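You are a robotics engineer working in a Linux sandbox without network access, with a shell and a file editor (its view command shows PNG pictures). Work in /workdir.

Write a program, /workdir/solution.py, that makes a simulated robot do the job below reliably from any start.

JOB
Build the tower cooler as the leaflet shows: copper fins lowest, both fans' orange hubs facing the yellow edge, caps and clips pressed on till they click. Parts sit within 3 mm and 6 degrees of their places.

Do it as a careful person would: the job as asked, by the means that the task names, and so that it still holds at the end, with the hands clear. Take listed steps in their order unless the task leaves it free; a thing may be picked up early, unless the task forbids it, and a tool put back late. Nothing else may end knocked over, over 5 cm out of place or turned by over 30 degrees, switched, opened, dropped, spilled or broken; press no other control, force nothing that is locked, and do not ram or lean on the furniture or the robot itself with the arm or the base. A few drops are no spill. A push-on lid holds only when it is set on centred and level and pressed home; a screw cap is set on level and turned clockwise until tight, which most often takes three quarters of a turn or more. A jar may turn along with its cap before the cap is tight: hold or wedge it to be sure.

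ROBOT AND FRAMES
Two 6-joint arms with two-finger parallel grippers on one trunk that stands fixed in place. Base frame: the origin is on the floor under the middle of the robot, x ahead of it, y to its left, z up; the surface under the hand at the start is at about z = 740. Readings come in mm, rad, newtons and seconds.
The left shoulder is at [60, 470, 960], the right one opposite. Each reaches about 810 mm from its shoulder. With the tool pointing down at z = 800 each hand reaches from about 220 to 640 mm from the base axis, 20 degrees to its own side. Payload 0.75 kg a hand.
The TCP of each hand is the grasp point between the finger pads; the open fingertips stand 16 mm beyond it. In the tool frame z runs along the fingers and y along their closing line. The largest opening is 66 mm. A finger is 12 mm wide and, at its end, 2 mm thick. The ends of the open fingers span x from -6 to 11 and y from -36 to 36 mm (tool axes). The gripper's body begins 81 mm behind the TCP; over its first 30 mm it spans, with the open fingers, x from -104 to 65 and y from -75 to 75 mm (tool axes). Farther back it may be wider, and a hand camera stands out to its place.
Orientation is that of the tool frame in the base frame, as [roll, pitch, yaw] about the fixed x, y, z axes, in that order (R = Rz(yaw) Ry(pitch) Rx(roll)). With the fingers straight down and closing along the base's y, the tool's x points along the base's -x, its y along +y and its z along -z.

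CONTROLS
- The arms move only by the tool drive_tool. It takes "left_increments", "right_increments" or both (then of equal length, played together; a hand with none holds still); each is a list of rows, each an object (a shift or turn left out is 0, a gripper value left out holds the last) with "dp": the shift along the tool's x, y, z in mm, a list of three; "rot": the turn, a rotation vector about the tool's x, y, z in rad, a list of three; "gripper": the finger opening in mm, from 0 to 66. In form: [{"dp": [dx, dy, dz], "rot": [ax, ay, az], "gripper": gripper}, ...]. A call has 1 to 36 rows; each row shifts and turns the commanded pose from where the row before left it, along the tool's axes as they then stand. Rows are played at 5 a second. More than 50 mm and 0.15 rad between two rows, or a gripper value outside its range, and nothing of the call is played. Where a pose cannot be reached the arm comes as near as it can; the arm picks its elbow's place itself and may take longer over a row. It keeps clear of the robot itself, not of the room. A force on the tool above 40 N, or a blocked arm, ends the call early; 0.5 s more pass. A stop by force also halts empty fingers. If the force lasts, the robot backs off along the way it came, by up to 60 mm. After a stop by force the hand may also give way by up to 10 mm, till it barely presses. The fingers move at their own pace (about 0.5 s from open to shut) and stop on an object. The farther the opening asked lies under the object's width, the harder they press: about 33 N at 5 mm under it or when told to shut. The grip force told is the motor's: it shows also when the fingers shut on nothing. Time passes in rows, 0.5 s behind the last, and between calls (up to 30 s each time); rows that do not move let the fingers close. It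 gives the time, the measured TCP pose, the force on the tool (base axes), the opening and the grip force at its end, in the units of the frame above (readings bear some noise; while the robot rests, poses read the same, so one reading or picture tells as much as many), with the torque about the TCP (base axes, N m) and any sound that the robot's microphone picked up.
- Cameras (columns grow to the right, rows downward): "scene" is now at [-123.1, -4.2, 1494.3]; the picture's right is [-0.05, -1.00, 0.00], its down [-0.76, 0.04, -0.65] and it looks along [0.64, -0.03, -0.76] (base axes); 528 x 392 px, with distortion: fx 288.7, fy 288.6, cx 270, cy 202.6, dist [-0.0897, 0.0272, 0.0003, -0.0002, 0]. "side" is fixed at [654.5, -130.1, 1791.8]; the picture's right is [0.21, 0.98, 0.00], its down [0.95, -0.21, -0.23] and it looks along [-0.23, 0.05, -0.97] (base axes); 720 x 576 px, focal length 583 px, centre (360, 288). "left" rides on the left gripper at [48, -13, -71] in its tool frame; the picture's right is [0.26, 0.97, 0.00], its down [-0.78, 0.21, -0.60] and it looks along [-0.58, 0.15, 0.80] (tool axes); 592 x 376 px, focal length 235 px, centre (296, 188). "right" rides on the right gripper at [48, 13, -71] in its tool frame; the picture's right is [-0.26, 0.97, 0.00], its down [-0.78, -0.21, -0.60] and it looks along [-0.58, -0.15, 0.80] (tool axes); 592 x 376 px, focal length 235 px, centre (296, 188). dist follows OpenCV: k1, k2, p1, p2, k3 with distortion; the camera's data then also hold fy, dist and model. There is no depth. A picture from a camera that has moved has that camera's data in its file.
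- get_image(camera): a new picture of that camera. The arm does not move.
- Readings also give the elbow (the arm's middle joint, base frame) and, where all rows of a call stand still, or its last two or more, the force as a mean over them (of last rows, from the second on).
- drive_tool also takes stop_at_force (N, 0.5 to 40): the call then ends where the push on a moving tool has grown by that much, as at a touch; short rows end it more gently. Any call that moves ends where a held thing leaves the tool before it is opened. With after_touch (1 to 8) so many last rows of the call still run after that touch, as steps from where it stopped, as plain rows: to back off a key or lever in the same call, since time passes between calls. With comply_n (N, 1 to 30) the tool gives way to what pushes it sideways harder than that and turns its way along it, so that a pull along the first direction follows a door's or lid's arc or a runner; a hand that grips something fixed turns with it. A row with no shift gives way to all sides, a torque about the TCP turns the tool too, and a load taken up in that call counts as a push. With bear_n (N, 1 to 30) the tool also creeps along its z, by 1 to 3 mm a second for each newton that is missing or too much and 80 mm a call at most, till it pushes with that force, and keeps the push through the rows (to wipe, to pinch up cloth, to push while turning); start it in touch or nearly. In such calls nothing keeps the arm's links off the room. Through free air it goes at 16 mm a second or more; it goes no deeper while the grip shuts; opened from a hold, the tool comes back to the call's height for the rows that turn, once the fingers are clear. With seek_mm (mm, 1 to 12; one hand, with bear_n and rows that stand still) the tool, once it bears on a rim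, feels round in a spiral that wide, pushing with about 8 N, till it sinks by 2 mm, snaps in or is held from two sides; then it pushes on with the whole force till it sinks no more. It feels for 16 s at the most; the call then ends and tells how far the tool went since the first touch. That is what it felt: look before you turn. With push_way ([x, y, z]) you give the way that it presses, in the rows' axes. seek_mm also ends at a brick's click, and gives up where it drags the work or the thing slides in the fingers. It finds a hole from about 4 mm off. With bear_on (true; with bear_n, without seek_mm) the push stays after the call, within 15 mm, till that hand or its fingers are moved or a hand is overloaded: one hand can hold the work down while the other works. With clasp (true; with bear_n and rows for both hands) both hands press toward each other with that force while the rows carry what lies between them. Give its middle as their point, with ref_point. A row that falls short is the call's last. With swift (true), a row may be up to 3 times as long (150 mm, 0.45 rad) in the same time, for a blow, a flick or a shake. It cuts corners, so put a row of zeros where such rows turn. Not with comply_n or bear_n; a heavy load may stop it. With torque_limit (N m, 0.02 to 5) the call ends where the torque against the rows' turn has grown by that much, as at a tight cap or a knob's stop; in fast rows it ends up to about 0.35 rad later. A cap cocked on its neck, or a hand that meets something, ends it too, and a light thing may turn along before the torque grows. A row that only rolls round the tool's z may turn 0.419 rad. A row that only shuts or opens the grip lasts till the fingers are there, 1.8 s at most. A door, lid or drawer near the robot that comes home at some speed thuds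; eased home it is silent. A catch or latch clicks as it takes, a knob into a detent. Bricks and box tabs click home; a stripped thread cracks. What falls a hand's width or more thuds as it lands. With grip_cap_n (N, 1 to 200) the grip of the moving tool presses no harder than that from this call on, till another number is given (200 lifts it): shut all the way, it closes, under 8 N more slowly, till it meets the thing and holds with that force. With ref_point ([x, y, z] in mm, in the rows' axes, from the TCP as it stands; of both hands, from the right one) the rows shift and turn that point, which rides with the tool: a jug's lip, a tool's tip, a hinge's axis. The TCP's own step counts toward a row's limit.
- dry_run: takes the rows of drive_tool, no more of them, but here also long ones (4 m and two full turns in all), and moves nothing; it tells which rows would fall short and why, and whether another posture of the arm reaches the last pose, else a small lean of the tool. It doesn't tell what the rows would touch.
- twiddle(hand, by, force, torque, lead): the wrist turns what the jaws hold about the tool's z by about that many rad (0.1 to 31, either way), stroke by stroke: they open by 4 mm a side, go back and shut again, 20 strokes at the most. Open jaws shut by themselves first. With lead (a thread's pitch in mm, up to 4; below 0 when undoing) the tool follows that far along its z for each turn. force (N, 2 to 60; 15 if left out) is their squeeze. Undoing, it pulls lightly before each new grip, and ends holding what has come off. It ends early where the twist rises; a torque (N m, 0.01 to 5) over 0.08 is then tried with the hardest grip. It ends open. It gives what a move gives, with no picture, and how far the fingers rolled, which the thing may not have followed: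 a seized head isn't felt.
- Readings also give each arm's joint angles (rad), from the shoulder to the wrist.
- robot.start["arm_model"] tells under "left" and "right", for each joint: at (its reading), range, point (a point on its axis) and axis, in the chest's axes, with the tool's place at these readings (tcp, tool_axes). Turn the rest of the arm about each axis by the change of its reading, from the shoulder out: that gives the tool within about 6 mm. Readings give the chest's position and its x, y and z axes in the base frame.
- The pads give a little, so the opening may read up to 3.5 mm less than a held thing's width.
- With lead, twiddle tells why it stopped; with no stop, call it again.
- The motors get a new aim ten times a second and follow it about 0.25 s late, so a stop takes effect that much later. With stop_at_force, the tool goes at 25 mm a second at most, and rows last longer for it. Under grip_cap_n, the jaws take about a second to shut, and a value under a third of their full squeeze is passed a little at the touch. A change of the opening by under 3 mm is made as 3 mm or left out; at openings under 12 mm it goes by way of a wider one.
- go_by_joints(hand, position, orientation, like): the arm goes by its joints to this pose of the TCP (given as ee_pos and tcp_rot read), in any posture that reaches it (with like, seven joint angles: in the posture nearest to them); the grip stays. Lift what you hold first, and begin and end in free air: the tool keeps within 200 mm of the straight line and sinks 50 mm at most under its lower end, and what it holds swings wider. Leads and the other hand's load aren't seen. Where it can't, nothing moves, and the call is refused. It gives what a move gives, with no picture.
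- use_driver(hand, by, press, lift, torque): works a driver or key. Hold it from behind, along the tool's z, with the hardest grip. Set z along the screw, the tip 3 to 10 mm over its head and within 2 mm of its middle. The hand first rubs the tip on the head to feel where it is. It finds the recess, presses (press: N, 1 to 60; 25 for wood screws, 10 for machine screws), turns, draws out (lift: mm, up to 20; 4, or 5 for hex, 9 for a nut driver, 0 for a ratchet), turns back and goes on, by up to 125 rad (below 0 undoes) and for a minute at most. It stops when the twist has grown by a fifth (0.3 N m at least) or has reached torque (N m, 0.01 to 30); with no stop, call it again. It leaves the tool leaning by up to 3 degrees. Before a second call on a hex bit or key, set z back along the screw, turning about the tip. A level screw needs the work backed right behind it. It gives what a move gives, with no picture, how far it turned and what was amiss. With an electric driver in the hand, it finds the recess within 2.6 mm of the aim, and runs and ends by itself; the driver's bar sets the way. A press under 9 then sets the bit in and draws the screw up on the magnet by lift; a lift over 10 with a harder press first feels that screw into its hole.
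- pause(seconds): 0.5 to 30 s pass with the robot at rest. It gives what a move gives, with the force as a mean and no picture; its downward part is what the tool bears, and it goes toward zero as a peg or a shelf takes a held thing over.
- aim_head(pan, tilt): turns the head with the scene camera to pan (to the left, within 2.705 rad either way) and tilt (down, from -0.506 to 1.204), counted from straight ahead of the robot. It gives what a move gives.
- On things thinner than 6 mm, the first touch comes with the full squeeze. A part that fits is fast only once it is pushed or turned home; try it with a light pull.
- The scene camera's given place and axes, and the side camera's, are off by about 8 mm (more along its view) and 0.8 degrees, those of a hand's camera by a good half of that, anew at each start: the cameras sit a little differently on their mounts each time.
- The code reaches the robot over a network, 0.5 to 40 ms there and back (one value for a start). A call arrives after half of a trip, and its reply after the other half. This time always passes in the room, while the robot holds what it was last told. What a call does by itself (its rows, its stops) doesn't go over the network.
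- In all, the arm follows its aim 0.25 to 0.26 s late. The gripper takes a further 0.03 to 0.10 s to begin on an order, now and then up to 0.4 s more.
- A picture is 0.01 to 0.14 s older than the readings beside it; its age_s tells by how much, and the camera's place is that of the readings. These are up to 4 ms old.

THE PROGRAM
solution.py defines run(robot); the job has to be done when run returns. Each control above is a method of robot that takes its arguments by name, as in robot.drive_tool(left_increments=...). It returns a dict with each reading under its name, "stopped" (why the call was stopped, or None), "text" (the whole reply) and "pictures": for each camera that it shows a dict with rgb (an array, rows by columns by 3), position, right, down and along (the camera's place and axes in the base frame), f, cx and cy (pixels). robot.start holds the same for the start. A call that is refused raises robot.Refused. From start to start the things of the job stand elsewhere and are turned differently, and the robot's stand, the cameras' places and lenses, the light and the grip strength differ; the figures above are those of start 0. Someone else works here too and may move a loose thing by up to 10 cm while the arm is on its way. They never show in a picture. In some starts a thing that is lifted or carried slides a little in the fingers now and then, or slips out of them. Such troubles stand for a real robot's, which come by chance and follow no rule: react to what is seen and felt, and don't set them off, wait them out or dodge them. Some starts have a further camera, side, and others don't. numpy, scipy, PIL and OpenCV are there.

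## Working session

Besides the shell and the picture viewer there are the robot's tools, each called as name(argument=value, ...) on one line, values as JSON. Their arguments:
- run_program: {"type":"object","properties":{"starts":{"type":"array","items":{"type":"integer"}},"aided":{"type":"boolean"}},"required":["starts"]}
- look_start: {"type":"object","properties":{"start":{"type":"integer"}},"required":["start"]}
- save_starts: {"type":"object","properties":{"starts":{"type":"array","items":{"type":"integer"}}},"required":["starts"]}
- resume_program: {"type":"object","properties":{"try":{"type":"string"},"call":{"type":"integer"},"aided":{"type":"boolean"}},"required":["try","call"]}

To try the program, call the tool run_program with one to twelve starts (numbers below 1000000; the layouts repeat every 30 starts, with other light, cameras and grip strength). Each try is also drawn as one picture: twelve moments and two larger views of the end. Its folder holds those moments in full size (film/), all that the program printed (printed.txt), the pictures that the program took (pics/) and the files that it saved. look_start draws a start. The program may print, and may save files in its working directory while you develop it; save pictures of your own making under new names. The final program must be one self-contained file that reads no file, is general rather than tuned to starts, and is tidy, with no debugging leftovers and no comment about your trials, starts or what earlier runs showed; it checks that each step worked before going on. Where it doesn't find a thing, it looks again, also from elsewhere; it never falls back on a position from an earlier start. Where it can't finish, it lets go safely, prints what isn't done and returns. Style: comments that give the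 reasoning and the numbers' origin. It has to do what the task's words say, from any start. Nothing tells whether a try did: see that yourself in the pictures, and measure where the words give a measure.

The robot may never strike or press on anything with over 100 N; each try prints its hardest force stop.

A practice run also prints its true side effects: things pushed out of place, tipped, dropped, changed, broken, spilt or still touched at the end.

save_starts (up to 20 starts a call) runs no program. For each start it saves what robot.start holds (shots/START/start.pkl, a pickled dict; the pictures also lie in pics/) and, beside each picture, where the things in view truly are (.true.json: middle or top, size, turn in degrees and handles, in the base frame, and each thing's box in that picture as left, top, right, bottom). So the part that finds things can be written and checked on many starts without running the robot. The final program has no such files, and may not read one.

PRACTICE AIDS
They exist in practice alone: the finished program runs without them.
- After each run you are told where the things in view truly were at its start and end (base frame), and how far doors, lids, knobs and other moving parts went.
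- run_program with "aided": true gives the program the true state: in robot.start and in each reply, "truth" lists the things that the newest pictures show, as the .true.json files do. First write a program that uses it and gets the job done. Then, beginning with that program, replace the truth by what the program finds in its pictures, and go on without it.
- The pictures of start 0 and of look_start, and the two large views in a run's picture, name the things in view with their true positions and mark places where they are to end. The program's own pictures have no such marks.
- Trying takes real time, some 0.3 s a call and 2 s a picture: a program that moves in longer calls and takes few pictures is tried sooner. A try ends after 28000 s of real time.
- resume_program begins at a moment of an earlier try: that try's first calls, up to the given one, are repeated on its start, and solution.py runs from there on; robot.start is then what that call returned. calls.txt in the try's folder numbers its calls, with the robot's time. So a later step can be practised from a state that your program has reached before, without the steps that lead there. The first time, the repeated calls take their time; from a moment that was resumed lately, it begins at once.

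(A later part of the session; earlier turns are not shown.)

run_program(starts=[115,116,117,118,119,121,122,124,126,127,141,153], aided=true)

```text
start 115: the program ran to its end; ended at 2179 s after 1276 calls; force stops 1, the hardest at 54 N; side effects: none; picture: runs/069_start115/film.png
truly, at the start (base frame, mm): cooler core middle [572.0, 127.0, 796.0], turned -36.0 degrees; fan cradle middle [356.0, -35.0, 751.0], turned 173.0 degrees; copper fin pack middle [451.0, 306.0, 759.0], turned -107.0 degrees; copper fin pack middle [554.0, 388.0, 759.0], turned -107.0 degrees; aluminium fin pack middle [410.0, 431.0, 759.0], turned -107.0 degrees; aluminium fin pack middle [523.0, 285.0, 759.0], turned -107.0 degrees; aluminium fin pack middle [380.0, 328.0, 759.0], turned -107.0 degrees; aluminium fin pack middle [482.0, 410.0, 759.0], turned -107.0 degrees; top cover middle [492.0, -39.0, 744.0], turned -121.0 degrees; cooler fan middle [450.0, 74.0, 780.0], turned -76.0 degrees; cooler fan middle [713.0, -169.0, 780.0], turned 16.0 degrees; pipe cap middle [409.0, -167.0, 754.0], turned 73.0 degrees; pipe cap middle [324.0, 171.0, 746.0], turned -95.0 degrees; pipe cap middle [276.0, -164.0, 746.0], turned 133.0 degrees; pipe cap middle [348.0, 72.0, 746.0], turned -177.0 degrees; fan clip middle [425.0, -288.0, 746.0], turned 83.0 degrees
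truly, at the end (base frame, mm): cooler core middle [352.0, -25.0, 796.0], turned -41.0 degrees; fan cradle middle [352.0, -25.0, 779.0], turned -41.0 degrees; copper fin pack middle [352.0, -25.0, 797.0], turned -41.0 degrees; copper fin pack middle [352.0, -25.0, 788.0], turned 139.0 degrees; aluminium fin pack middle [352.0, -25.0, 805.0], turned 139.0 degrees; aluminium fin pack middle [352.0, -25.0, 830.0], turned -41.0 degrees; aluminium fin pack middle [352.0, -25.0, 822.0], turned -41.0 degrees; aluminium fin pack middle [352.0, -25.0, 814.0], turned 139.0 degrees; top cover middle [352.0, -26.0, 839.0], turned -41.0 degrees; cooler fan middle [328.0, -52.0, 817.0], turned -41.0 degrees; cooler fan middle [374.0, 2.0, 817.0], turned -41.0 degrees; pipe cap middle [332.0, -23.0, 850.0], turned 93.0 degrees; pipe cap middle [347.0, -5.0, 850.0], turned -104.0 degrees; pipe cap middle [357.0, -46.0, 850.0], turned 124.0 degrees; pipe cap middle [373.0, -28.0, 850.0], turned 79.0 degrees; fan clip middle [327.0, -3.0, 856.0], turned -41.0 degrees
101 Once more, as the cap is not where it was.
238 Once more, as the fingers met something beside the core.
766 Once more, as the clip had to be pushed free.
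821 Once more, as the clip is not where it was.
833 Once more, as the clip had to be pushed free.
846 Once more, as the clip had to be pushed free.
859 Once more, as the clip had to be pushed free.
879 Once more, as the right arm stopped in row 7 (right hand): the force on the tool changed b
892 Once more, as the clip had to be pushed free.
905 Once more, as the clip had to be pushed free.
934 Once more, as the clip had to be pushed free.
951 Once more, as the clip had to be pushed free.
972 Once more, as the clip had to be pushed free.
980 Once more, as the right arm stopped in row 8 (right hand): the force on the tool passed it
987 Once more, as the clip had to be pushed free.
1000 Once more, as the clip had to be pushed free.
1029 Once more, as the clip had to be pushed free.
1066 Once more, as the clip had to be pushed free.
1079 Once more, as the clip had to be pushed free.
1092 Once more, as the clip had to be pushed free.
1105 Once more, as the clip had to be pushed free.
1134 Once more, as the clip had to be pushed free.
1149 Once more, as the clip is not where it was.
1169 Once more, as the clip had to be pushed free.
1196 Once more, as the right arm fell short.
1203 Once more, as the clip had to be pushed free.
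1276 built 16 cpu 351

start 116: the program ran to its end; ended at 1090 s after 737 calls; force stops 0; side effects: none; picture: runs/069_start116/film.png
truly, at the start (base frame, mm): cooler core middle [462.0, -34.0, 796.0], turned -93.0 degrees; fan cradle middle [610.0, -23.0, 751.0], turned -3.0 degrees; copper fin pack middle [445.0, 144.0, 759.0], turned -80.0 degrees; copper fin pack middle [500.0, 263.0, 759.0], turned -80.0 degrees; aluminium fin pack middle [352.0, 237.0, 759.0], turned -80.0 degrees; aluminium fin pack middle [519.0, 157.0, 759.0], turned -80.0 degrees; aluminium fin pack middle [371.0, 131.0, 759.0], turned -80.0 degrees; aluminium fin pack middle [426.0, 250.0, 759.0], turned -80.0 degrees; top cover middle [568.0, -398.0, 744.0], turned 132.0 degrees; cooler fan middle [370.0, -172.0, 780.0], turned -12.0 degrees; cooler fan middle [692.0, -295.0, 780.0], turned -123.0 degrees; pipe cap middle [582.0, -180.0, 746.0], turned 66.0 degrees; pipe cap middle [488.0, -190.0, 746.0], turned 174.0 degrees; pipe cap middle [346.0, -426.0, 746.0], turned -6.0 degrees; pipe cap middle [620.0, -178.0, 746.0], turned -5.0 degrees; fan clip middle [288.0, -5.0, 746.0], turned 178.0 degrees
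truly, at the end (base frame, mm): cooler core middle [331.0, -14.0, 796.0], turned -63.0 degrees; fan cradle middle [331.0, -14.0, 779.0], turned 117.0 degrees; copper fin pack middle [331.0, -14.0, 788.0], turned -63.0 degrees; copper fin pack middle [331.0, -14.0, 797.0], turned -63.0 degrees; aluminium fin pack middle [331.0, -14.0, 814.0], turned -63.0 degrees; aluminium fin pack middle [331.0, -14.0, 822.0], turned -63.0 degrees; aluminium fin pack middle [331.0, -14.0, 805.0], turned -63.0 degrees; aluminium fin pack middle [331.0, -14.0, 830.0], turned -63.0 degrees; top cover middle [331.0, -14.0, 839.0], turned -63.0 degrees; cooler fan middle [299.0, -30.0, 817.0], turned -63.0 degrees; cooler fan middle [362.0, 3.0, 817.0], turned -63.0 degrees; pipe cap middle [334.0, 7.0, 850.0], turned 92.0 degrees; pipe cap middle [328.0, -35.0, 850.0], turned 53.0 degrees; fan clip middle [316.0, 16.0, 856.0], turned 117.0 degrees; fan clip middle [347.0, -44.0, 856.0], turned 117.0 degrees; supply hood middle [360.0, -595.0, 766.0], turned -90.0 degrees
737 built 16 cpu 116

start 117: the program ran to its end; ended at 1337 s after 861 calls; force stops 0; side effects: none; picture: runs/069_start117/film.png
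truly, at the start (base frame, mm): cooler core middle [546.0, 22.0, 796.0], turned -179.0 degrees; fan cradle middle [453.0, -144.0, 751.0], turned -92.0 degrees; copper fin pack middle [393.0, 164.0, 759.0], turned -97.0 degrees; copper fin pack middle [481.0, 261.0, 759.0], turned -97.0 degrees; aluminium fin pack middle [332.0, 281.0, 759.0], turned -97.0 degrees; aluminium fin pack middle [467.0, 154.0, 759.0], turned -97.0 degrees; aluminium fin pack middle [318.0, 174.0, 759.0], turned -97.0 degrees; aluminium fin pack middle [407.0, 271.0, 759.0], turned -97.0 degrees; top cover middle [389.0, -5.0, 744.0], turned -129.0 degrees; cooler fan middle [578.0, -168.0, 780.0], turned -45.0 degrees; cooler fan middle [587.0, -362.0, 780.0], turned -31.0 degrees; pipe cap middle [290.0, -203.0, 746.0], turned -142.0 degrees; pipe cap middle [375.0, -332.0, 746.0], turned -95.0 degrees; pipe cap middle [651.0, -217.0, 746.0], turned 131.0 degrees; pipe cap middle [598.0, -280.0, 746.0], turned -111.0 degrees; fan clip middle [429.0, -278.0, 754.0], turned 87.0 degrees
truly, at the end (base frame, mm): cooler core middle [359.0, -4.0, 796.0], turned -169.0 degrees; fan cradle middle [359.0, -4.0, 779.0], turned -169.0 degrees; copper fin pack middle [359.0, -5.0, 788.0], turned 11.0 degrees; copper fin pack middle [359.0, -5.0, 797.0], turned 11.0 degrees; aluminium fin pack middle [359.0, -5.0, 822.0], turned 11.0 degrees; aluminium fin pack middle [359.0, -5.0, 814.0], turned 11.0 degrees; aluminium fin pack middle [359.0, -5.0, 805.0], turned 11.0 degrees; aluminium fin pack middle [359.0, -5.0, 830.0], turned 11.0 degrees; top cover middle [359.0, -5.0, 839.0], turned -169.0 degrees; cooler fan middle [366.0, -39.0, 817.0], turned -169.0 degrees; cooler fan middle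 [353.0, 31.0, 817.0], turned -169.0 degrees; pipe cap middle [374.0, 11.0, 850.0], turned -133.0 degrees; pipe cap middle [345.0, -19.0, 850.0], turned -109.0 degrees; pipe cap middle [378.0, -13.0, 850.0], turned 129.0 degrees; pipe cap middle [340.0, 4.0, 850.0], turned -71.0 degrees; fan clip middle [393.0, 2.0, 856.0], turned -169.0 degrees
517 Once more, as the cap lies otherwise than it seemed.
553 Once more, as the right arm stopped in row 33 (right hand): the held thing left the tool.
566 Once more, as the cap lies otherwise than it seemed.
723 Once more, as the right arm stopped in row 5 (right hand): the held thing left the tool.
861 built 16 cpu 137

start 118: the program ran to its end; ended at 1152 s after 786 calls; force stops 0; side effects: none; picture: runs/069_start118/film.png
truly, at the start (base frame, mm): cooler core middle [504.0, 58.0, 796.0], turned 71.0 degrees; fan cradle middle [324.0, -60.0, 751.0], turned 131.0 degrees; copper fin pack middle [428.0, 259.0, 759.0], turned -112.0 degrees; copper fin pack middle [538.0, 332.0, 759.0], turned -112.0 degrees; aluminium fin pack middle [398.0, 387.0, 759.0], turned -112.0 degrees; aluminium fin pack middle [497.0, 231.0, 759.0], turned -112.0 degrees; aluminium fin pack middle [358.0, 287.0, 759.0], turned -112.0 degrees; aluminium fin pack middle [468.0, 360.0, 759.0], turned -112.0 degrees; top cover middle [539.0, -97.0, 744.0], turned -104.0 degrees; cooler fan middle [531.0, -237.0, 780.0], turned 44.0 degrees; cooler fan middle [439.0, -99.0, 780.0], turned 114.0 degrees; pipe cap middle [391.0, -330.0, 746.0], turned -159.0 degrees; pipe cap middle [378.0, -265.0, 754.0], turned 44.0 degrees; pipe cap middle [546.0, -97.0, 754.0], turned 17.0 degrees; pipe cap middle [275.0, -170.0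, 746.0], turned -145.0 degrees; fan clip middle [679.0, -202.0, 746.0], turned 128.0 degrees
truly, at the end (base frame, mm): cooler core middle [341.0, 16.0, 796.0], turned 70.0 degrees; fan cradle middle [341.0, 17.0, 779.0], turned 70.0 degrees; copper fin pack middle [341.0, 16.0, 788.0], turned -110.0 degrees; copper fin pack middle [341.0, 16.0, 797.0], turned 70.0 degrees; aluminium fin pack middle [341.0, 16.0, 822.0], turned 70.0 degrees; aluminium fin pack middle [341.0, 16.0, 814.0], turned -110.0 degrees; aluminium fin pack middle [341.0, 17.0, 805.0], turned -110.0 degrees; aluminium fin pack middle [341.0, 17.0, 830.0], turned 70.0 degrees; top cover middle [341.0, 16.0, 839.0], turned -110.0 degrees; cooler fan middle [374.0, 5.0, 817.0], turned 70.0 degrees; cooler fan middle [308.0, 29.0, 817.0], turned 70.0 degrees; pipe cap middle [335.0, 36.0, 850.0], turned 152.0 degrees; pipe cap middle [347.0, -4.0, 850.0], turned 71.0 degrees; pipe cap middle [358.0, 28.0, 850.0], turned 130.0 degrees; pipe cap middle [324.0, 4.0, 850.0], turned -150.0 degrees; fan clip middle [352.0, 48.0, 856.0], turned 71.0 degrees
479 Once more, as the cap lies otherwise than it seemed.
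786 built 16 cpu 118

start 119: the program ran to its end; ended at 1105 s after 752 calls; force stops 0; side effects: none; picture: runs/069_start119/film.png
truly, at the start (base frame, mm): cooler core middle [416.0, -22.0, 796.0], turned -104.0 degrees; fan cradle middle [428.0, -186.0, 751.0], turned -180.0 degrees; copper fin pack middle [410.0, 150.0, 759.0], turned -83.0 degrees; copper fin pack middle [472.0, 266.0, 759.0], turned -83.0 degrees; aluminium fin pack middle [323.0, 248.0, 759.0], turned -83.0 degrees; aluminium fin pack middle [485.0, 159.0, 759.0], turned -83.0 degrees; aluminium fin pack middle [336.0, 141.0, 759.0], turned -83.0 degrees; aluminium fin pack middle [397.0, 257.0, 759.0], turned -83.0 degrees; top cover middle [560.0, -26.0, 744.0], turned 7.0 degrees; cooler fan middle [523.0, -271.0, 780.0], turned 73.0 degrees; cooler fan middle [527.0, -378.0, 780.0], turned 75.0 degrees; pipe cap middle [444.0, -435.0, 746.0], turned 101.0 degrees; pipe cap middle [535.0, -9.0, 754.0], turned 178.0 degrees; pipe cap middle [533.0, -171.0, 746.0], turned 172.0 degrees; pipe cap middle [545.0, -36.0, 754.0], turned -113.0 degrees; fan clip middle [281.0, -353.0, 746.0], turned -28.0 degrees
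truly, at the end (base frame, mm): cooler core middle [339.0, 4.0, 796.0], turned -95.0 degrees; fan cradle middle [339.0, 4.0, 779.0], turned -95.0 degrees; copper fin pack middle [339.0, 4.0, 788.0], turned -95.0 degrees; copper fin pack middle [339.0, 5.0, 797.0], turned -95.0 degrees; aluminium fin pack middle [339.0, 4.0, 814.0], turned -95.0 degrees; aluminium fin pack middle [339.0, 4.0, 822.0], turned -95.0 degrees; aluminium fin pack middle [339.0, 4.0, 805.0], turned -95.0 degrees; aluminium fin pack middle [339.0, 4.0, 830.0], turned -95.0 degrees; top cover middle [339.0, 4.0, 839.0], turned 85.0 degrees; cooler fan middle [374.0, 1.0, 817.0], turned -95.0 degrees; cooler fan middle [304.0, 7.0, 817.0], turned -95.0 degrees; pipe cap middle [352.0, 20.0, 850.0], turned 156.0 degrees; pipe cap middle [328.0, 22.0, 850.0], turned -156.0 degrees; pipe cap middle [325.0, -12.0, 850.0], turned -160.0 degrees; pipe cap middle [349.0, -14.0, 850.0], turned -102.0 degrees; fan clip middle [342.0, 38.0, 856.0], turned -95.0 degrees
752 built 16 cpu 110

start 121: the program ran to its end; ended at 1130 s after 738 calls; force stops 0; side effects: none; picture: runs/069_start121/film.png
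truly, at the start (base frame, mm): cooler core middle [597.0, -41.0, 796.0], turned 175.0 degrees; fan cradle middle [335.0, -31.0, 751.0], turned 8.0 degrees; copper fin pack middle [442.0, 138.0, 759.0], turned -76.0 degrees; copper fin pack middle [489.0, 261.0, 759.0], turned -76.0 degrees; aluminium fin pack middle [343.0, 225.0, 759.0], turned -76.0 degrees; aluminium fin pack middle [515.0, 156.0, 759.0], turned -76.0 degrees; aluminium fin pack middle [369.0, 120.0, 759.0], turned -76.0 degrees; aluminium fin pack middle [416.0, 243.0, 759.0], turned -76.0 degrees; top cover middle [463.0, 16.0, 744.0], turned 15.0 degrees; cooler fan middle [469.0, -147.0, 780.0], turned -164.0 degrees; cooler fan middle [338.0, -442.0, 780.0], turned -17.0 degrees; pipe cap middle [590.0, -176.0, 746.0], turned -111.0 degrees; pipe cap middle [558.0, -265.0, 746.0], turned 145.0 degrees; pipe cap middle [497.0, -221.0, 746.0], turned -50.0 degrees; pipe cap middle [660.0, -212.0, 746.0], turned 79.0 degrees; fan clip middle [313.0, -286.0, 754.0], turned 38.0 degrees
truly, at the end (base frame, mm): cooler core middle [363.0, -6.0, 796.0], turned -169.0 degrees; fan cradle middle [362.0, -7.0, 779.0], turned 11.0 degrees; copper fin pack middle [363.0, -7.0, 788.0], turned 11.0 degrees; copper fin pack middle [363.0, -7.0, 797.0], turned 11.0 degrees; aluminium fin pack middle [363.0, -6.0, 814.0], turned 11.0 degrees; aluminium fin pack middle [363.0, -6.0, 822.0], turned 10.0 degrees; aluminium fin pack middle [363.0, -6.0, 805.0], turned 11.0 degrees; aluminium fin pack middle [363.0, -6.0, 830.0], turned 10.0 degrees; top cover middle [363.0, -6.0, 839.0], turned 10.0 degrees; cooler fan middle [369.0, -41.0, 817.0], turned -170.0 degrees; cooler fan middle [356.0, 28.0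, 817.0], turned -170.0 degrees; pipe cap middle [382.0, -15.0, 850.0], turned -88.0 degrees; pipe cap middle [344.0, 3.0, 850.0], turned 166.0 degrees; pipe cap middle [377.0, 9.0, 850.0], turned -24.0 degrees; pipe cap middle [348.0, -21.0, 850.0], turned 116.0 degrees; fan clip middle [330.0, -12.0, 856.0], turned -169.0 degrees
62 Once more, as the right arm stopped in row 8 (right hand): the held thing left the tool.
738 built 16 cpu 129

start 122: the program ran to its end; ended at 1395 s after 890 calls; force stops 0; side effects: none; picture: runs/069_start122/film.png
truly, at the start (base frame, mm): cooler core middle [501.0, 58.0, 796.0], turned 112.0 degrees; fan cradle middle [476.0, -90.0, 751.0], turned -92.0 degrees; copper fin pack middle [491.0, 247.0, 759.0], turned -83.0 degrees; copper fin pack middle [552.0, 363.0, 759.0], turned -83.0 degrees; aluminium fin pack middle [403.0, 345.0, 759.0], turned -83.0 degrees; aluminium fin pack middle [565.0, 256.0, 759.0], turned -83.0 degrees; aluminium fin pack middle [416.0, 238.0, 759.0], turned -83.0 degrees; aluminium fin pack middle [478.0, 354.0, 759.0], turned -83.0 degrees; top cover middle [671.0, -101.0, 744.0], turned 107.0 degrees; cooler fan middle [551.0, -282.0, 780.0], turned 92.0 degrees; cooler fan middle [327.0, -76.0, 780.0], turned 156.0 degrees; pipe cap middle [279.0, 77.0, 746.0], turned -111.0 degrees; pipe cap middle [335.0, -256.0, 746.0], turned 106.0 degrees; pipe cap middle [345.0, -206.0, 746.0], turned 73.0 degrees; pipe cap middle [614.0, -88.0, 746.0], turned 170.0 degrees; fan clip middle [681.0, -242.0, 746.0], turned -162.0 degrees
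truly, at the end (base frame, mm): cooler core middle [360.0, -22.0, 796.0], turned 124.0 degrees; fan cradle middle [360.0, -23.0, 779.0], turned -56.0 degrees; copper fin pack middle [360.0, -23.0, 788.0], turned -56.0 degrees; copper fin pack middle [360.0, -23.0, 797.0], turned -57.0 degrees; aluminium fin pack middle [360.0, -23.0, 822.0], turned -56.0 degrees; aluminium fin pack middle [360.0, -23.0, 814.0], turned -56.0 degrees; aluminium fin pack middle [360.0, -23.0, 805.0], turned -57.0 degrees; aluminium fin pack middle [360.0, -23.0, 830.0], turned -56.0 degrees; top cover middle [360.0, -22.0, 839.0], turned -57.0 degrees; cooler fan middle [330.0, -42.0, 817.0], turned 124.0 degrees; cooler fan middle [389.0, -3.0, 817.0], turned 30.0 degrees; pipe cap middle [359.0, -43.0, 850.0], turned -170.0 degrees; pipe cap middle [361.0, -1.0, 850.0], turned 135.0 degrees; pipe cap middle [379.0, -30.0, 850.0], turned 74.0 degrees; pipe cap middle [341.0, -15.0, 850.0], turned 86.0 degrees; fan clip middle [341.0, 6.0, 856.0], turned -57.0 degrees
80 Once more, as the right arm stopped in row 5 (right hand): the held thing left the tool.
512 Once more, as the right arm stopped in row 7 (right hand): the held thing left the tool.
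754 Once more, as the clip is not where it was.
890 built 16 cpu 180

start 124: the program ran to its end; ended at 1072 s after 714 calls; force stops 0; side effects: none; picture: runs/069_start124/film.png
truly, at the start (base frame, mm): cooler core middle [495.0, 22.0, 796.0], turned -87.0 degrees; fan cradle middle [338.0, -137.0, 751.0], turned -112.0 degrees; copper fin pack middle [390.0, 203.0, 759.0], turned -119.0 degrees; copper fin pack middle [507.0, 261.0, 759.0], turned -119.0 degrees; aluminium fin pack middle [376.0, 333.0, 759.0], turned -119.0 degrees; aluminium fin pack middle [456.0, 167.0, 759.0], turned -119.0 degrees; aluminium fin pack middle [324.0, 238.0, 759.0], turned -119.0 degrees; aluminium fin pack middle [442.0, 297.0, 759.0], turned -119.0 degrees; top cover middle [504.0, -113.0, 744.0], turned -67.0 degrees; cooler fan middle [649.0, -336.0, 780.0], turned -100.0 degrees; cooler fan middle [593.0, -251.0, 780.0], turned -174.0 degrees; pipe cap middle [652.0, -175.0, 746.0], turned 163.0 degrees; pipe cap middle [524.0, -331.0, 746.0], turned 13.0 degrees; pipe cap middle [589.0, -161.0, 746.0], turned -89.0 degrees; pipe cap middle [379.0, -6.0, 746.0], turned -31.0 degrees; fan clip middle [467.0, -199.0, 746.0], turned -93.0 degrees
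truly, at the end (base frame, mm): cooler core middle [329.0, 6.0, 796.0], turned -90.0 degrees; fan cradle middle [329.0, 5.0, 779.0], turned -90.0 degrees; copper fin pack middle [329.0, 6.0, 788.0], turned -90.0 degrees; copper fin pack middle [329.0, 6.0, 797.0], turned 90.0 degrees; aluminium fin pack middle [329.0, 6.0, 822.0], turned 90.0 degrees; aluminium fin pack middle [329.0, 6.0, 814.0], turned -90.0 degrees; aluminium fin pack middle [329.0, 6.0, 805.0], turned -90.0 degrees; aluminium fin pack middle [329.0, 6.0, 830.0], turned 90.0 degrees; top cover middle [329.0, 6.0, 839.0], turned 90.0 degrees; cooler fan middle [364.0, 6.0, 817.0], turned -90.0 degrees; cooler fan middle [294.0, 5.0, 817.0], turned -90.0 degrees; pipe cap middle [341.0, -11.0, 850.0], turned -145.0 degrees; pipe cap middle [317.0, 23.0, 850.0], turned 61.0 degrees; pipe cap middle [341.0, 23.0, 850.0], turned -57.0 degrees; pipe cap middle [317.0, -11.0, 850.0], turned -74.0 degrees; fan clip middle [329.0, 40.0, 856.0], turned -90.0 degrees
81 Once more, as the cover is not where it was.
714 built 16 cpu 112

start 126: the program ran to its end; ended at 1164 s after 778 calls; force stops 0; side effects: none; picture: runs/069_start126/film.png
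truly, at the start (base frame, mm): cooler core middle [439.0, 14.0, 796.0], turned 80.0 degrees; fan cradle middle [419.0, -142.0, 751.0], turned -96.0 degrees; copper fin pack middle [545.0, 190.0, 759.0], turned -73.0 degrees; copper fin pack middle [585.0, 315.0, 759.0], turned -73.0 degrees; aluminium fin pack middle [441.0, 271.0, 759.0], turned -73.0 degrees; aluminium fin pack middle [616.0, 212.0, 759.0], turned -73.0 degrees; aluminium fin pack middle [473.0, 168.0, 759.0], turned -73.0 degrees; aluminium fin pack middle [513.0, 293.0, 759.0], turned -73.0 degrees; top cover middle [594.0, 48.0, 744.0], turned -30.0 degrees; cooler fan middle [554.0, -203.0, 780.0], turned -101.0 degrees; cooler fan middle [650.0, -189.0, 780.0], turned 124.0 degrees; pipe cap middle [302.0, -39.0, 746.0], turned -46.0 degrees; pipe cap middle [634.0, -103.0, 746.0], turned 31.0 degrees; pipe cap middle [341.0, 51.0, 746.0], turned -31.0 degrees; pipe cap middle [697.0, -268.0, 746.0], turned 132.0 degrees; fan clip middle [349.0, -356.0, 746.0], turned 70.0 degrees
truly, at the end (base frame, mm): cooler core middle [347.0, 15.0, 796.0], turned 79.0 degrees; fan cradle middle [347.0, 15.0, 779.0], turned -101.0 degrees; copper fin pack middle [347.0, 15.0, 788.0], turned -101.0 degrees; copper fin pack middle [347.0, 15.0, 797.0], turned -101.0 degrees; aluminium fin pack middle [347.0, 15.0, 814.0], turned -101.0 degrees; aluminium fin pack middle [347.0, 15.0, 830.0], turned -101.0 degrees; aluminium fin pack middle [347.0, 15.0, 805.0], turned -101.0 degrees; aluminium fin pack middle [347.0, 15.0, 822.0], turned -101.0 degrees; top cover middle [347.0, 15.0, 839.0], turned -101.0 degrees; cooler fan middle [382.0, 9.0, 817.0], turned 80.0 degrees; cooler fan middle [312.0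, 22.0, 817.0], turned 79.0 degrees; pipe cap middle [356.0, -4.0, 850.0], turned -70.0 degrees; pipe cap middle [338.0, 34.0, 850.0], turned 124.0 degrees; pipe cap middle [362.0, 30.0, 850.0], turned -100.0 degrees; pipe cap middle [332.0, 1.0, 850.0], turned 162.0 degrees; fan clip middle [353.0, 49.0, 856.0], turned -101.0 degrees
368 Once more, as the fingers met something beside the cover.
461 Once more, as the cap is not where it was.
778 built 16 cpu 123

start 127: the program ran to its end; ended at 1031 s after 707 calls; force stops 0; side effects: none; picture: runs/069_start127/film.png
truly, at the start (base frame, mm): cooler core middle [494.0, -109.0, 796.0], turned -91.0 degrees; fan cradle middle [314.0, 47.0, 751.0], turned 180.0 degrees; copper fin pack middle [527.0, 93.0, 759.0], turned -76.0 degrees; copper fin pack middle [574.0, 216.0, 759.0], turned -76.0 degrees; aluminium fin pack middle [428.0, 180.0, 759.0], turned -76.0 degrees; aluminium fin pack middle [600.0, 111.0, 759.0], turned -76.0 degrees; aluminium fin pack middle [455.0, 75.0, 759.0], turned -76.0 degrees; aluminium fin pack middle [501.0, 198.0, 759.0], turned -76.0 degrees; top cover middle [657.0, -224.0, 744.0], turned 43.0 degrees; cooler fan middle [731.0, -374.0, 780.0], turned 166.0 degrees; cooler fan middle [645.0, -412.0, 780.0], turned -85.0 degrees; pipe cap middle [373.0, -137.0, 746.0], turned 79.0 degrees; pipe cap middle [490.0, -202.0, 746.0], turned -6.0 degrees; pipe cap middle [581.0, -322.0, 746.0], turned -14.0 degrees; pipe cap middle [422.0, -297.0, 754.0], turned -78.0 degrees; fan clip middle [648.0, -95.0, 746.0], turned -152.0 degrees
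truly, at the end (base frame, mm): cooler core middle [339.0, -8.0, 796.0], turned -95.0 degrees; fan cradle middle [339.0, -8.0, 779.0], turned -95.0 degrees; copper fin pack middle [339.0, -8.0, 797.0], turned -95.0 degrees; copper fin pack middle [339.0, -8.0, 788.0], turned -95.0 degrees; aluminium fin pack middle [339.0, -8.0, 814.0], turned -95.0 degrees; aluminium fin pack middle [339.0, -8.0, 830.0], turned -95.0 degrees; aluminium fin pack middle [339.0, -8.0, 805.0], turned -95.0 degrees; aluminium fin pack middle [339.0, -8.0, 822.0], turned -95.0 degrees; top cover middle [339.0, -8.0, 839.0], turned 85.0 degrees; cooler fan middle [374.0, -10.0, 817.0], turned -95.0 degrees; cooler fan middle [303.0, -4.0, 817.0], turned -95.0 degrees; pipe cap middle [352.0, 8.0, 850.0], turned 40.0 degrees; pipe cap middle [325.0, -24.0, 850.0], turned 18.0 degrees; pipe cap middle [328.0, 10.0, 850.0], turned 27.0 degrees; pipe cap middle [349.0, -26.0, 850.0], turned -54.0 degrees; fan clip middle [336.0, -42.0, 856.0], turned -96.0 degrees
707 built 16 cpu 104

start 141: the program ran to its end; ended at 2789 s after 1575 calls; force stops 0; side effects: none; picture: runs/069_start141/film.png
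truly, at the start (base frame, mm): cooler core middle [512.0, 26.0, 796.0], turned -74.0 degrees; fan cradle middle [462.0, -129.0, 751.0], turned 4.0 degrees; copper fin pack middle [508.0, 200.0, 759.0], turned -103.0 degrees; copper fin pack middle [605.0, 289.0, 759.0], turned -103.0 degrees; aluminium fin pack middle [459.0, 322.0, 759.0], turned -103.0 degrees; aluminium fin pack middle [582.0, 184.0, 759.0], turned -103.0 degrees; aluminium fin pack middle [435.0, 217.0, 759.0], turned -103.0 degrees; aluminium fin pack middle [532.0, 306.0, 759.0], turned -103.0 degrees; top cover middle [595.0, -173.0, 744.0], turned -8.0 degrees; cooler fan middle [603.0, -257.0, 780.0], turned 41.0 degrees; cooler fan middle [701.0, -301.0, 780.0], turned -156.0 degrees; pipe cap middle [409.0, -49.0, 746.0], turned -126.0 degrees; pipe cap middle [313.0, -107.0, 746.0], turned -12.0 degrees; pipe cap middle [631.0, -120.0, 746.0], turned 91.0 degrees; pipe cap middle [533.0, -276.0, 746.0], turned -143.0 degrees; fan clip middle [597.0, -387.0, 746.0], turned -165.0 degrees
truly, at the end (base frame, mm): cooler core middle [352.0, -7.0, 796.0], turned -51.0 degrees; fan cradle middle [352.0, -6.0, 779.0], turned 129.0 degrees; copper fin pack middle [352.0, -7.0, 788.0], turned -51.0 degrees; copper fin pack middle [352.0, -7.0, 797.0], turned -51.0 degrees; aluminium fin pack middle [352.0, -7.0, 814.0], turned -51.0 degrees; aluminium fin pack middle [352.0, -7.0, 830.0], turned -51.0 degrees; aluminium fin pack middle [352.0, -8.0, 805.0], turned -51.0 degrees; aluminium fin pack middle [352.0, -7.0, 822.0], turned -51.0 degrees; top cover middle [352.0, -7.0, 839.0], turned 129.0 degrees; cooler fan middle [324.0, -29.0, 817.0], turned -51.0 degrees; cooler fan middle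 [379.0, 16.0, 817.0], turned -51.0 degrees; pipe cap middle [353.0, -28.0, 850.0], turned -175.0 degrees; pipe cap middle [350.0, 14.0, 850.0], turned 29.0 degrees; pipe cap middle [372.0, -13.0, 850.0], turned 119.0 degrees; pipe cap middle [332.0, -1.0, 850.0], turned -103.0 degrees; fan clip middle [316.0, -311.0, 746.0], turned 135.0 degrees
430 Once more, as the left arm stopped in row 13 (left hand): the held thing left the tool.
719 Once more, as the clip had to be pushed free.
748 Once more, as the clip had to be pushed free.
769 Once more, as the clip had to be pushed free.
790 Once more, as the clip had to be pushed free.
819 Once more, as the clip had to be pushed free.
856 Once more, as the clip had to be pushed free.
893 Once more, as the clip had to be pushed free.
930 Once more, as the clip had to be pushed free.
967 Once more, as the clip had to be pushed free.
1004 Once more, as the clip had to be pushed free.
1041 Once more, as the clip had to be pushed free.
1118 Once more, as the clip had to be pushed free.
1147 Once more, as the clip had to be pushed free.
1168 Once more, as the clip had to be pushed free.
1197 Once more, as the clip had to be pushed free.
1218 Once more, as the clip had to be pushed free.
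1247 Once more, as the clip had to be pushed free.
1268 Once more, as the clip had to be pushed free.
1291 Once more, as the clip is not where it was.
1319 Once more, as the clip had to be pushed free.
1340 Once more, as the clip had to be pushed free.
1369 Once more, as the clip had to be pushed free.
1390 Once more, as the clip had to be pushed free.
1411 Once more, as the clip had to be pushed free.
1440 Once more, as the clip had to be pushed free.
1461 Once more, as the clip had to be pushed free.
1506 Once more, as the clip had to be pushed free.
1526 Once more, as the right arm stopped in row 9 (right hand): the force on the tool changed b
1547 Once more, as the clip had to be pushed free.
1568 Once more, as the clip had to be pushed free.
1568 FAIL the clip could not be put on
1575 built 15 cpu 477

start 153: the program ran to its end; ended at 1628 s after 1009 calls; force stops 0; side effects: none; picture: runs/069_start153/film.png
truly, at the start (base frame, mm): cooler core middle [586.0, 35.0, 796.0], turned 95.0 degrees; fan cradle middle [440.0, -36.0, 751.0], turned 67.0 degrees; copper fin pack middle [464.0, 210.0, 759.0], turned -81.0 degrees; copper fin pack middle [522.0, 328.0, 759.0], turned -81.0 degrees; aluminium fin pack middle [374.0, 305.0, 759.0], turned -81.0 degrees; aluminium fin pack middle [538.0, 221.0, 759.0], turned -81.0 degrees; aluminium fin pack middle [390.0, 198.0, 759.0], turned -81.0 degrees; aluminium fin pack middle [448.0, 316.0, 759.0], turned -81.0 degrees; top cover middle [577.0, -125.0, 744.0], turned -114.0 degrees; cooler fan middle [347.0, -157.0, 780.0], turned -87.0 degrees; cooler fan middle [570.0, -364.0, 780.0], turned -15.0 degrees; pipe cap middle [514.0, -148.0, 746.0], turned -174.0 degrees; pipe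 cap middle [640.0, -230.0, 746.0], turned 138.0 degrees; pipe cap middle [564.0, -120.0, 754.0], turned 49.0 degrees; pipe cap middle [643.0, -275.0, 746.0], turned 112.0 degrees; fan clip middle [559.0, -263.0, 746.0], turned -12.0 degrees
truly, at the end (base frame, mm): cooler core middle [366.0, -19.0, 796.0], turned 129.0 degrees; fan cradle middle [366.0, -19.0, 779.0], turned 129.0 degrees; copper fin pack middle [366.0, -19.0, 788.0], turned -51.0 degrees; copper fin pack middle [366.0, -19.0, 797.0], turned -51.0 degrees; aluminium fin pack middle [366.0, -19.0, 814.0], turned -51.0 degrees; aluminium fin pack middle [366.0, -19.0, 822.0], turned -51.0 degrees; aluminium fin pack middle [366.0, -19.0, 805.0], turned -51.0 degrees; aluminium fin pack middle [366.0, -19.0, 830.0], turned -51.0 degrees; top cover middle [366.0, -19.0, 839.0], turned -51.0 degrees; cooler fan middle [393.0, 3.0, 817.0], turned 129.0 degrees; cooler fan middle [339.0, -41.0, 817.0], turned 129.0 degrees; pipe cap middle [365.0, 2.0, 850.0], turned -150.0 degrees; pipe cap middle [346.0, -13.0, 850.0], turned 161.0 degrees; pipe cap middle [386.0, -25.0, 850.0], turned 69.0 degrees; pipe cap middle [367.0, -40.0, 850.0], turned 151.0 degrees; fan clip middle [345.0, 8.0, 856.0], turned 129.0 degrees
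783 Once more, as the clip had to be pushed free.
803 Once more, as the right arm stopped in row 8 (right hand): the force on the tool changed b
839 Once more, as the right arm stopped in row 7 (right hand): the force on the tool changed b
852 Once more, as the clip had to be pushed free.
1009 built 16 cpu 225
```

```bash
cd /workdir && grep -n "pushed free" src/*.py | head; for s in 141 115 153; do echo == $s; grep -n "clip" runs/069_start$s/debug.txt | head -24 | cut -c1-220; done
```

```text
src/j_skills.py:96:            raise Trouble("the %s had to be pushed free" % part.kind)
src/j_skills.py:171:                raise Trouble("the %s had to be pushed free" % part.kind)
== 141
18:  50    survey clip [ 604.31 -391.85  745.98] 98 2.3 0.0
19:  50    survey clip [ 330.6  -221.68  745.52] 96 1.33 0.0
328: 650   STEP 14 clip
329: 653    measure clip 0.85 150 [ 0.1   0.13 -0.08 -0.21  0.1  -0.06] [0.9  0.89]
330: 655    measure clip 0.78 140 [ 3.1   1.69  0.98  0.12  0.05 -0.02] [0.9  0.72]
331: 660    pick clip right pitch 0 skew 0 miss [-0.45 -0.23 -2.39] width 9.0 9.3 25.3
332: 662    load clip 0.65 86 [-1.16  0.15  0.85  0.16  0.15  0.07]
334: 665    load clip 0.66 87 [-0.25  0.13  0.11 -0.04 -0.18 -0.11]
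338: 679    load clip 0.62 143 [ 0.01  0.35  0.68 -0.12 -0.65 -0.13]
339: 679    LOAD clip 0.84 164 [-0.05 -1.08 -0.17  0.38 -0.13 -0.05]
340: 681    load clip 0.85 163 [-0.12 -0.07  0.54 -0.03  0.61  0.17]
350: 696   STEP 15 clip
351: 696    push along clip [ -5.83 -29.62  55.49 -47.97   0.    -5.04]
352: 705    measure clip 0.84 232 [ 2.1  20.81  5.83  0.83 -0.02  0.11] [1. 1.]
353: 705    push along clip [ -1.75 -68.32  16.5  -18.31   0.01  -1.92]
354: 713    measure clip 0.91 258 [ -3.62   1.32  21.68 -17.92   0.02  -1.96] [1. 1.]
355: 713    push along clip [  2.65 -31.25 -24.83  -0.     0.    -0.  ]
356: 719 Once more, as the clip had to be pushed free.
357: 726    examine clip [ 471.31 -382.17  744.98] 92 [[(0.87, True), (0.87, False), (0.74, False), (0.67, False), (0.89, False)], [(0.83, True), (0.75, False), (0.73, False), (0.82, False)], [(0.83, True), (0.75, False)
358: 726    push along clip [  1.6  -60.3  -15.2   18.32  -0.     1.92]
359: 734    measure clip 0.85 246 [ -1.33  -0.94  23.25 -21.93  -0.03  -2.33] [1. 1.]
360: 734    push along clip [  1.62 -60.3  -15.2   18.31   0.01   1.92]
361: 742    measure clip 0.88 241 [ -3.26  -1.92  24.12 -23.27   0.01  -2.46] [1. 1.]
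362: 742    push along clip [  1.27  38.02 -12.38  -0.    -0.    -0.  ]
== 115
18:  58    survey clip [507.73 -62.33 753.18] 96 3.08 0.0
19:  58    survey clip [ 428.36 -296.15  745.85] 93 1.59 0.0
221: 481    measure clip 0.78 169 [-1.32  0.59  0.66 -0.44  0.47 -0.46] [0.9  0.83]
222: 483    measure clip 0.75 143 [-0.09 -0.34  0.12  0.93 -0.33  0.47] [0.8  0.72]
223: 487    pick clip right pitch 15 skew 0 miss [0.47 1.41 0.51] width 11.0 12 26.7
224: 489    load clip 0.63 87 [-0.55  0.11  0.2  -0.43 -0.01  0.1 ]
225: 489    LOAD clip 0.79 86 [-0.25 -0.05  0.7   0.33 -4.13  0.56]
226: 491    load clip 0.76 85 [ 0.02 -0.02 -0.05 -0.12 -0.05  0.07]
228: 497    measure clip 0.74 164 [ 0.95  0.06  0.04 -0.11 -0.11  0.04] [0.8  0.78]
342: 711   STEP 14 clip
343: 714    measure clip 0.86 165 [ 1.4  -0.18 -0.33 -0.26 -0.1  -0.09] [0.9  0.89]
344: 716    measure clip 0.81 175 [ 0.13  0.06  0.19  0.1   0.05 -0.09] [0.9  0.78]
345: 720    pick clip right pitch 0 skew 0 miss [ 0.39 -0.16  0.12] width 8.7 9.3 26.7
346: 722    load clip 0.85 79 [-1.77 -0.19  0.37  0.51  1.08  0.14]
348: 724    load clip 0.76 79 [-0.12  0.21  0.02  0.18 -0.24  0.08]
352: 738    load clip 0.76 124 [-0.1  -0.45  0.65 -0.34 -0.19  0.62]
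353: 740    load clip 0.74 121 [ 0.15  0.1  -0.3   0.25 -0.33 -0.38]
362: 751   STEP 15 clip
363: 751    push along clip [  1.06 -10.   -10.38  -8.87   0.01  -0.91]
364: 760    measure clip 0.81 255 [ 0.58 -9.19 -5.33 -7.54 -0.04 -0.83] [1. 1.]
365: 760    push along clip [-3.97  9.21 38.72  0.    0.    0.  ]
366: 766 Once more, as the clip had to be pushed free.
367: 773    examine clip [ 561.91 -210.14  745.14] 90 [[(0.87, True), (0.87, False), (0.7, False), (0.72, False), (0.82, False)], [(0.82, True), (0.75, False), (0.67, False), (0.76, False)], [(0.85, True), (0.69, False),
368: 773    push along clip [  3.74 -36.72 -35.69  44.5   -0.     4.67]
== 153
18:  55    survey clip [ 549.81 -253.73  746.  ] 90 1.33 0.0
19:  55    survey clip [ 293.99 -378.45  746.92] 95 1.02 0.0
357: 729   STEP 14 clip
358: 729    push along clip [  1.22 -32.59 -11.62 -42.24  -0.    -4.43]
359: 737    measure clip 0.78 255 [  1.49  11.22 -10.48  13.    -0.16   1.37] [1. 1.]
360: 737    push along clip [  1.   -44.38  -9.92  11.54  -0.     1.18]
361: 745    measure clip 0.8 256 [ -1.03  -2.21  13.23 -12.53  -0.02  -1.3 ] [1. 1.]
362: 745    push along clip [  1.52   0.   -14.92   0.    -0.    -0.  ]
363: 753    measure clip 0.8 256 [-0.19  0.51  0.16  0.76  0.02  0.07] [1. 1.]
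364: 753    push along clip [  1.12   4.27 -10.96  12.6    0.     1.29]
365: 761    measure clip 0.8 256 [ 0.46  8.84 -1.57 20.49  0.    2.12] [1. 1.]
366: 761    push along clip [ -1.12  -3.72  11.   -27.06   0.01  -2.76]
367: 769    measure clip 0.8 255 [-0.94 -2.53  4.27 12.32 -0.01  1.21] [1. 1.]
368: 769    push along clip [  1.52   0.   -14.92  -0.     0.    -0.  ]
369: 777    measure clip 0.79 255 [-0.63  0.25 -1.41 -0.52  0.04 -0.03] [1. 1.]
370: 777    push along clip [-3.56 19.61 34.68 -0.    0.    0.  ]
371: 783 Once more, as the clip had to be pushed free.
372: 790    examine clip [ 546.35 -307.99  746.65] 90 [[(0.87, True), (0.86, False), (0.79, False), (0.72, False), (0.9, False)], [(0.76, True), (0.69, False), (0.9, False)], [(0.86, True), (0.84, False), (0.72, False), 
373: 790    push along clip [  2.54  -2.34 -24.19  45.95  -0.     4.82]
374: 798    measure clip 0.77 258 [ 0.92  7.16 -4.95 -0.9  -0.09 -0.09] [1. 1.]
375: 798    push along clip [-3.26 24.35 31.57 -0.   -0.   -0.  ]
377: 810    examine clip [ 521.86 -315.11  746.74] 78 [[(0.85, False), (0.87, True), (0.78, False), (0.69, False), (0.84, False)], [(0.85, True), (0.72, False), (0.69, False), (0.84, False)], [(0.79, True), (0.69, False)
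378: 810    push along clip [ 1.18  0.69  5.28 13.05 -0.43 -2.86]
379: 818    measure clip 0.81 273 [ 0.16  4.86  0.42 -1.3   1.12 -0.45] [1. 1.]
```

View /workdir/runs/069_start141/film.png

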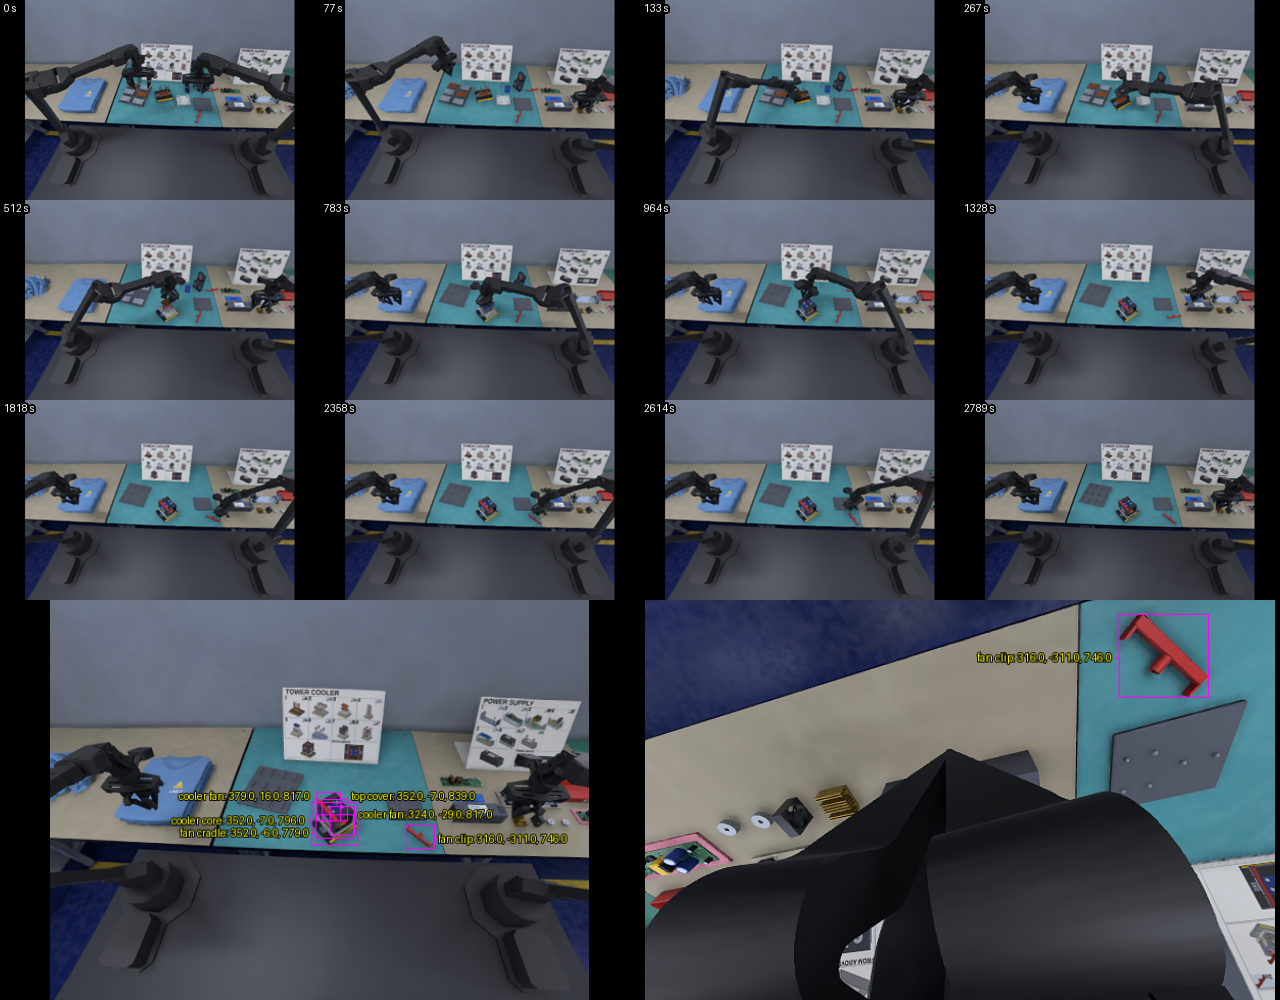

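```bash
cd /workdir && sed -n 60,200p src/j_skills.py | cut -c1-200
```

```text
        miss = offset(T, arm.pose)
        arm.set_grip(0)
        print("   pick", part.kind, arm.side, "pitch %.0f skew %.0f" % (grip.pitch / DEG, grip.skew / DEG), "miss", miss[:3], "width", arm.opening, grip.hold.width, arm.reply[arm.side + "_grasp_force"
        # The pads give, so the opening reads up to 3.5 mm less than the width; more, and a part has jammed askew.
        if not max(grip.hold.width - 4, 0.8) < arm.opening < grip.hold.width + (0.6 if grip.skew else 2):
            if part.kind == "cap" and arm.opening < 1:      # it stands lower than it seemed
                part.pose = shift(z=TABLE + 6 - middle(part)[2]) @ part.pose
            twisted = grip.skew and part.flat and arm.opening > grip.hold.width and self.twist(arm, part, grip)
            arm.set_grip(grip.opening)
            raise Trouble("the %s had to be turned" % part.kind) if twisted else self.missed(part, "missed")
        part.failed.pop()
        return shift(-miss[0], 0, -miss[2]) @ grip.held

    def twist(self, arm, part, grip):
        """Turn a part that has jammed askew as far as the fingers were to turn it, so that the next
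        grip can be square; whether there was room for that."""
        frame = part.pose @ grip.hold.frame
        spin = frame @ turn(z=grip.skew) @ inv(frame)
        room = arm.reaches(spin @ arm.pose) and self.in_the_way(spin @ arm.pose, grip.opening, part) == []
        if room:
            arm.move(spin @ arm.pose, pace=8, free=False)
            arm.relax()
            part.lay(spin @ part.pose, True, part.rest)
        return room

    def missed(self, part, how):
        """Another grip is tried next.  If that fails too, the part is looked at afresh from several sides."""
        if len(part.failed) % 2 == 0:
            self.lose(part)
        return Trouble("the fingers %s the %s" % (how, part.kind))

    def pick(self, arm, part, grip):
        """Take a part.  If grips keep failing on one that may be wedged or leaning, it gets a push first."""
        way = not part.flat and len(part.failed) % 4 == 3 and self.best_shove(part)
        if way and not way.blockers:
            self.shove(way)
            raise Trouble("the %s had to be pushed free" % part.kind)
        arm.take(part, grip, self.reach_for(arm, part, grip))
        self.take_away(part)
        arm.move(arm.drawn_in(shift(z=25) @ arm.pose), pace=8)
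        self.regard_load(arm)

    def let_go(self, arm, spare):
        arm.load = None
        arm.set_grip(min(WIDEST, arm.hold.width + spare))

    def put(self, arm, goal):
        """Set the load down on the mat and see that it lies there."""
        part = arm.load
        self.other(arm).park()
        arm.travel(shift(z=22) @ goal @ inv(arm.grasp))
        with contextlib.suppress(Trouble):      # however it sits, it has to be set down
            self.regard_load(arm)
        T = goal @ inv(arm.grasp)
        arm.move(shift(z=6) @ T, pace=10)
        arm.move(shift(z=-2) @ T, pace=5, free=False)
        miss = (arm.pose @ arm.grasp - goal)[:3, 3]
        print("   put miss", miss)
        if miss[2] > 4:
            self.mat &= ~footprint(part.kind, goal, 12)
            raise Trouble("something lies where the %s was to go" % part.kind)
        part.lay(shift(*miss[:2]) @ goal, True, on_mat(part.kind, tilt_of(goal)))
        if part.kind == "cap":
            part.pose = cap_at((*middle(part)[:2], TABLE + 6), tilt_of(goal), heading(goal, 1) - np.pi / 2)
        arm.relax()
        self.loose.append(part)
        self.let_go(arm, 12)
        arm.move(shift(z=22) @ T, pace=12)
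        if not self.measure(self.look(arm), part, 8, (-6, 0, 6)):
            raise self.lose(part)

    def clear(self, way, reserved=NOWHERE, depth=0):
        """Set aside one of the things that hinder this way; whether there was any."""
        hindrances = self.lying_on(way.part) + way.blockers
        if hindrances:
            self.set_aside(hindrances[0], reserved | footprint(way.part.kind, way.part.pose, 30), depth + 1)
        return bool(hindrances)

    def move_part(self, part, find_goals, pitches=ANY_PITCH, reserved=NOWHERE, depth=0):
        """Take a part to the best of the places that find_goals() lists; whether there was a way."""
        for _ in range(5 if depth < 4 else 0):
            way = self.plan(part, find_goals(), 25, pitches)
            if way is None:
                break
            if not self.clear(way, reserved, depth):
                self.pick(way.arm, part, way.grip)
                self.put(way.arm, way.goal)
                return True
        return False

    def set_aside(self, part, reserved, depth=0):
        """Move a part to a free place outside the reserved cells.  If it is hemmed in, it is pushed clear."""
        rest = on_mat(part.kind, tilt_of(part.pose))
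        if any(self.move_part(part, lambda: self.handy_spots(part, rest, reserved, arm), ANY_PITCH, reserved, depth) for arm in self.arms[::-1]):
            return
        way = self.push_clear(part) or self.best_shove(part)
        if way is not None:
            self.shove(way)
        raise Trouble("the %s cannot be lifted out of the way" % part.kind)

    def relay(self, part, finals):
        """Set a part down where one of these (cost, arm, grip) can take it."""
        finals = sorted((final for final in finals if final[0] < np.inf), key=lambda final: final[0])
        if not finals:
            raise Failure("the %s's place on the tower is out of reach" % part.kind)
        for count in (10, 60):
            few = [final for arm in self.arms for final in [f for f in finals if f[1] is arm][:count]]
            if self.move_part(part, lambda: self.relay_spots(part, few)):
                return
        if not self.nudge(part):
            if self.set_right(part):
                raise Trouble("the %s had to be pushed free" % part.kind)
            self.dead_ends.append(middle(part))
            self.lose(part)
            raise Trouble("the %s seems to lie where it cannot be taken" % part.kind)

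    def push_along(self, way):
        """Push a part with the shut fingertips."""
        arm, (start, end) = way.arm, way.grip
        print("   push along", way.part.kind, offset(way.part.pose, way.goal) * (1, 1, 1, 57, 57, 57))
        self.other(arm).park()
        arm.travel(shift(z=25) @ start, grip=0)
        for height in (12, 5, 1):
            arm.move(shift(z=height) @ start, pace=10)
        self.lose(way.part)     # in case the push ends early
        arm.move(shift(z=1) @ end, pace=6, free=False, stop_at_force=20)      # less than would shift the tower
        arm.move(arm.drawn_in(shift(z=25) @ end), pace=10)
        self.lost.remove(way.part)
        way.part.pose = way.goal
        self.loose.append(way.part)

    def shove(self, way):
        """A push after which the part, and whatever it or the fingers may have brushed, has to be found again."""
        corners, (start, end) = corners_of(way.part.kind, way.part.pose), way.grip
        swept = hull(*cells(np.vstack([corners, corners + (end - start)[:3, 3]])))
        way.part.failed.append(start)
        self.push_along(way)
        for part in {way.part, *way.blockers, *(p for p in self.loose if (swept & footprint(p.kind, p.pose)).any())}:
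            self.lose(part)

    def nudge(self, part):
```

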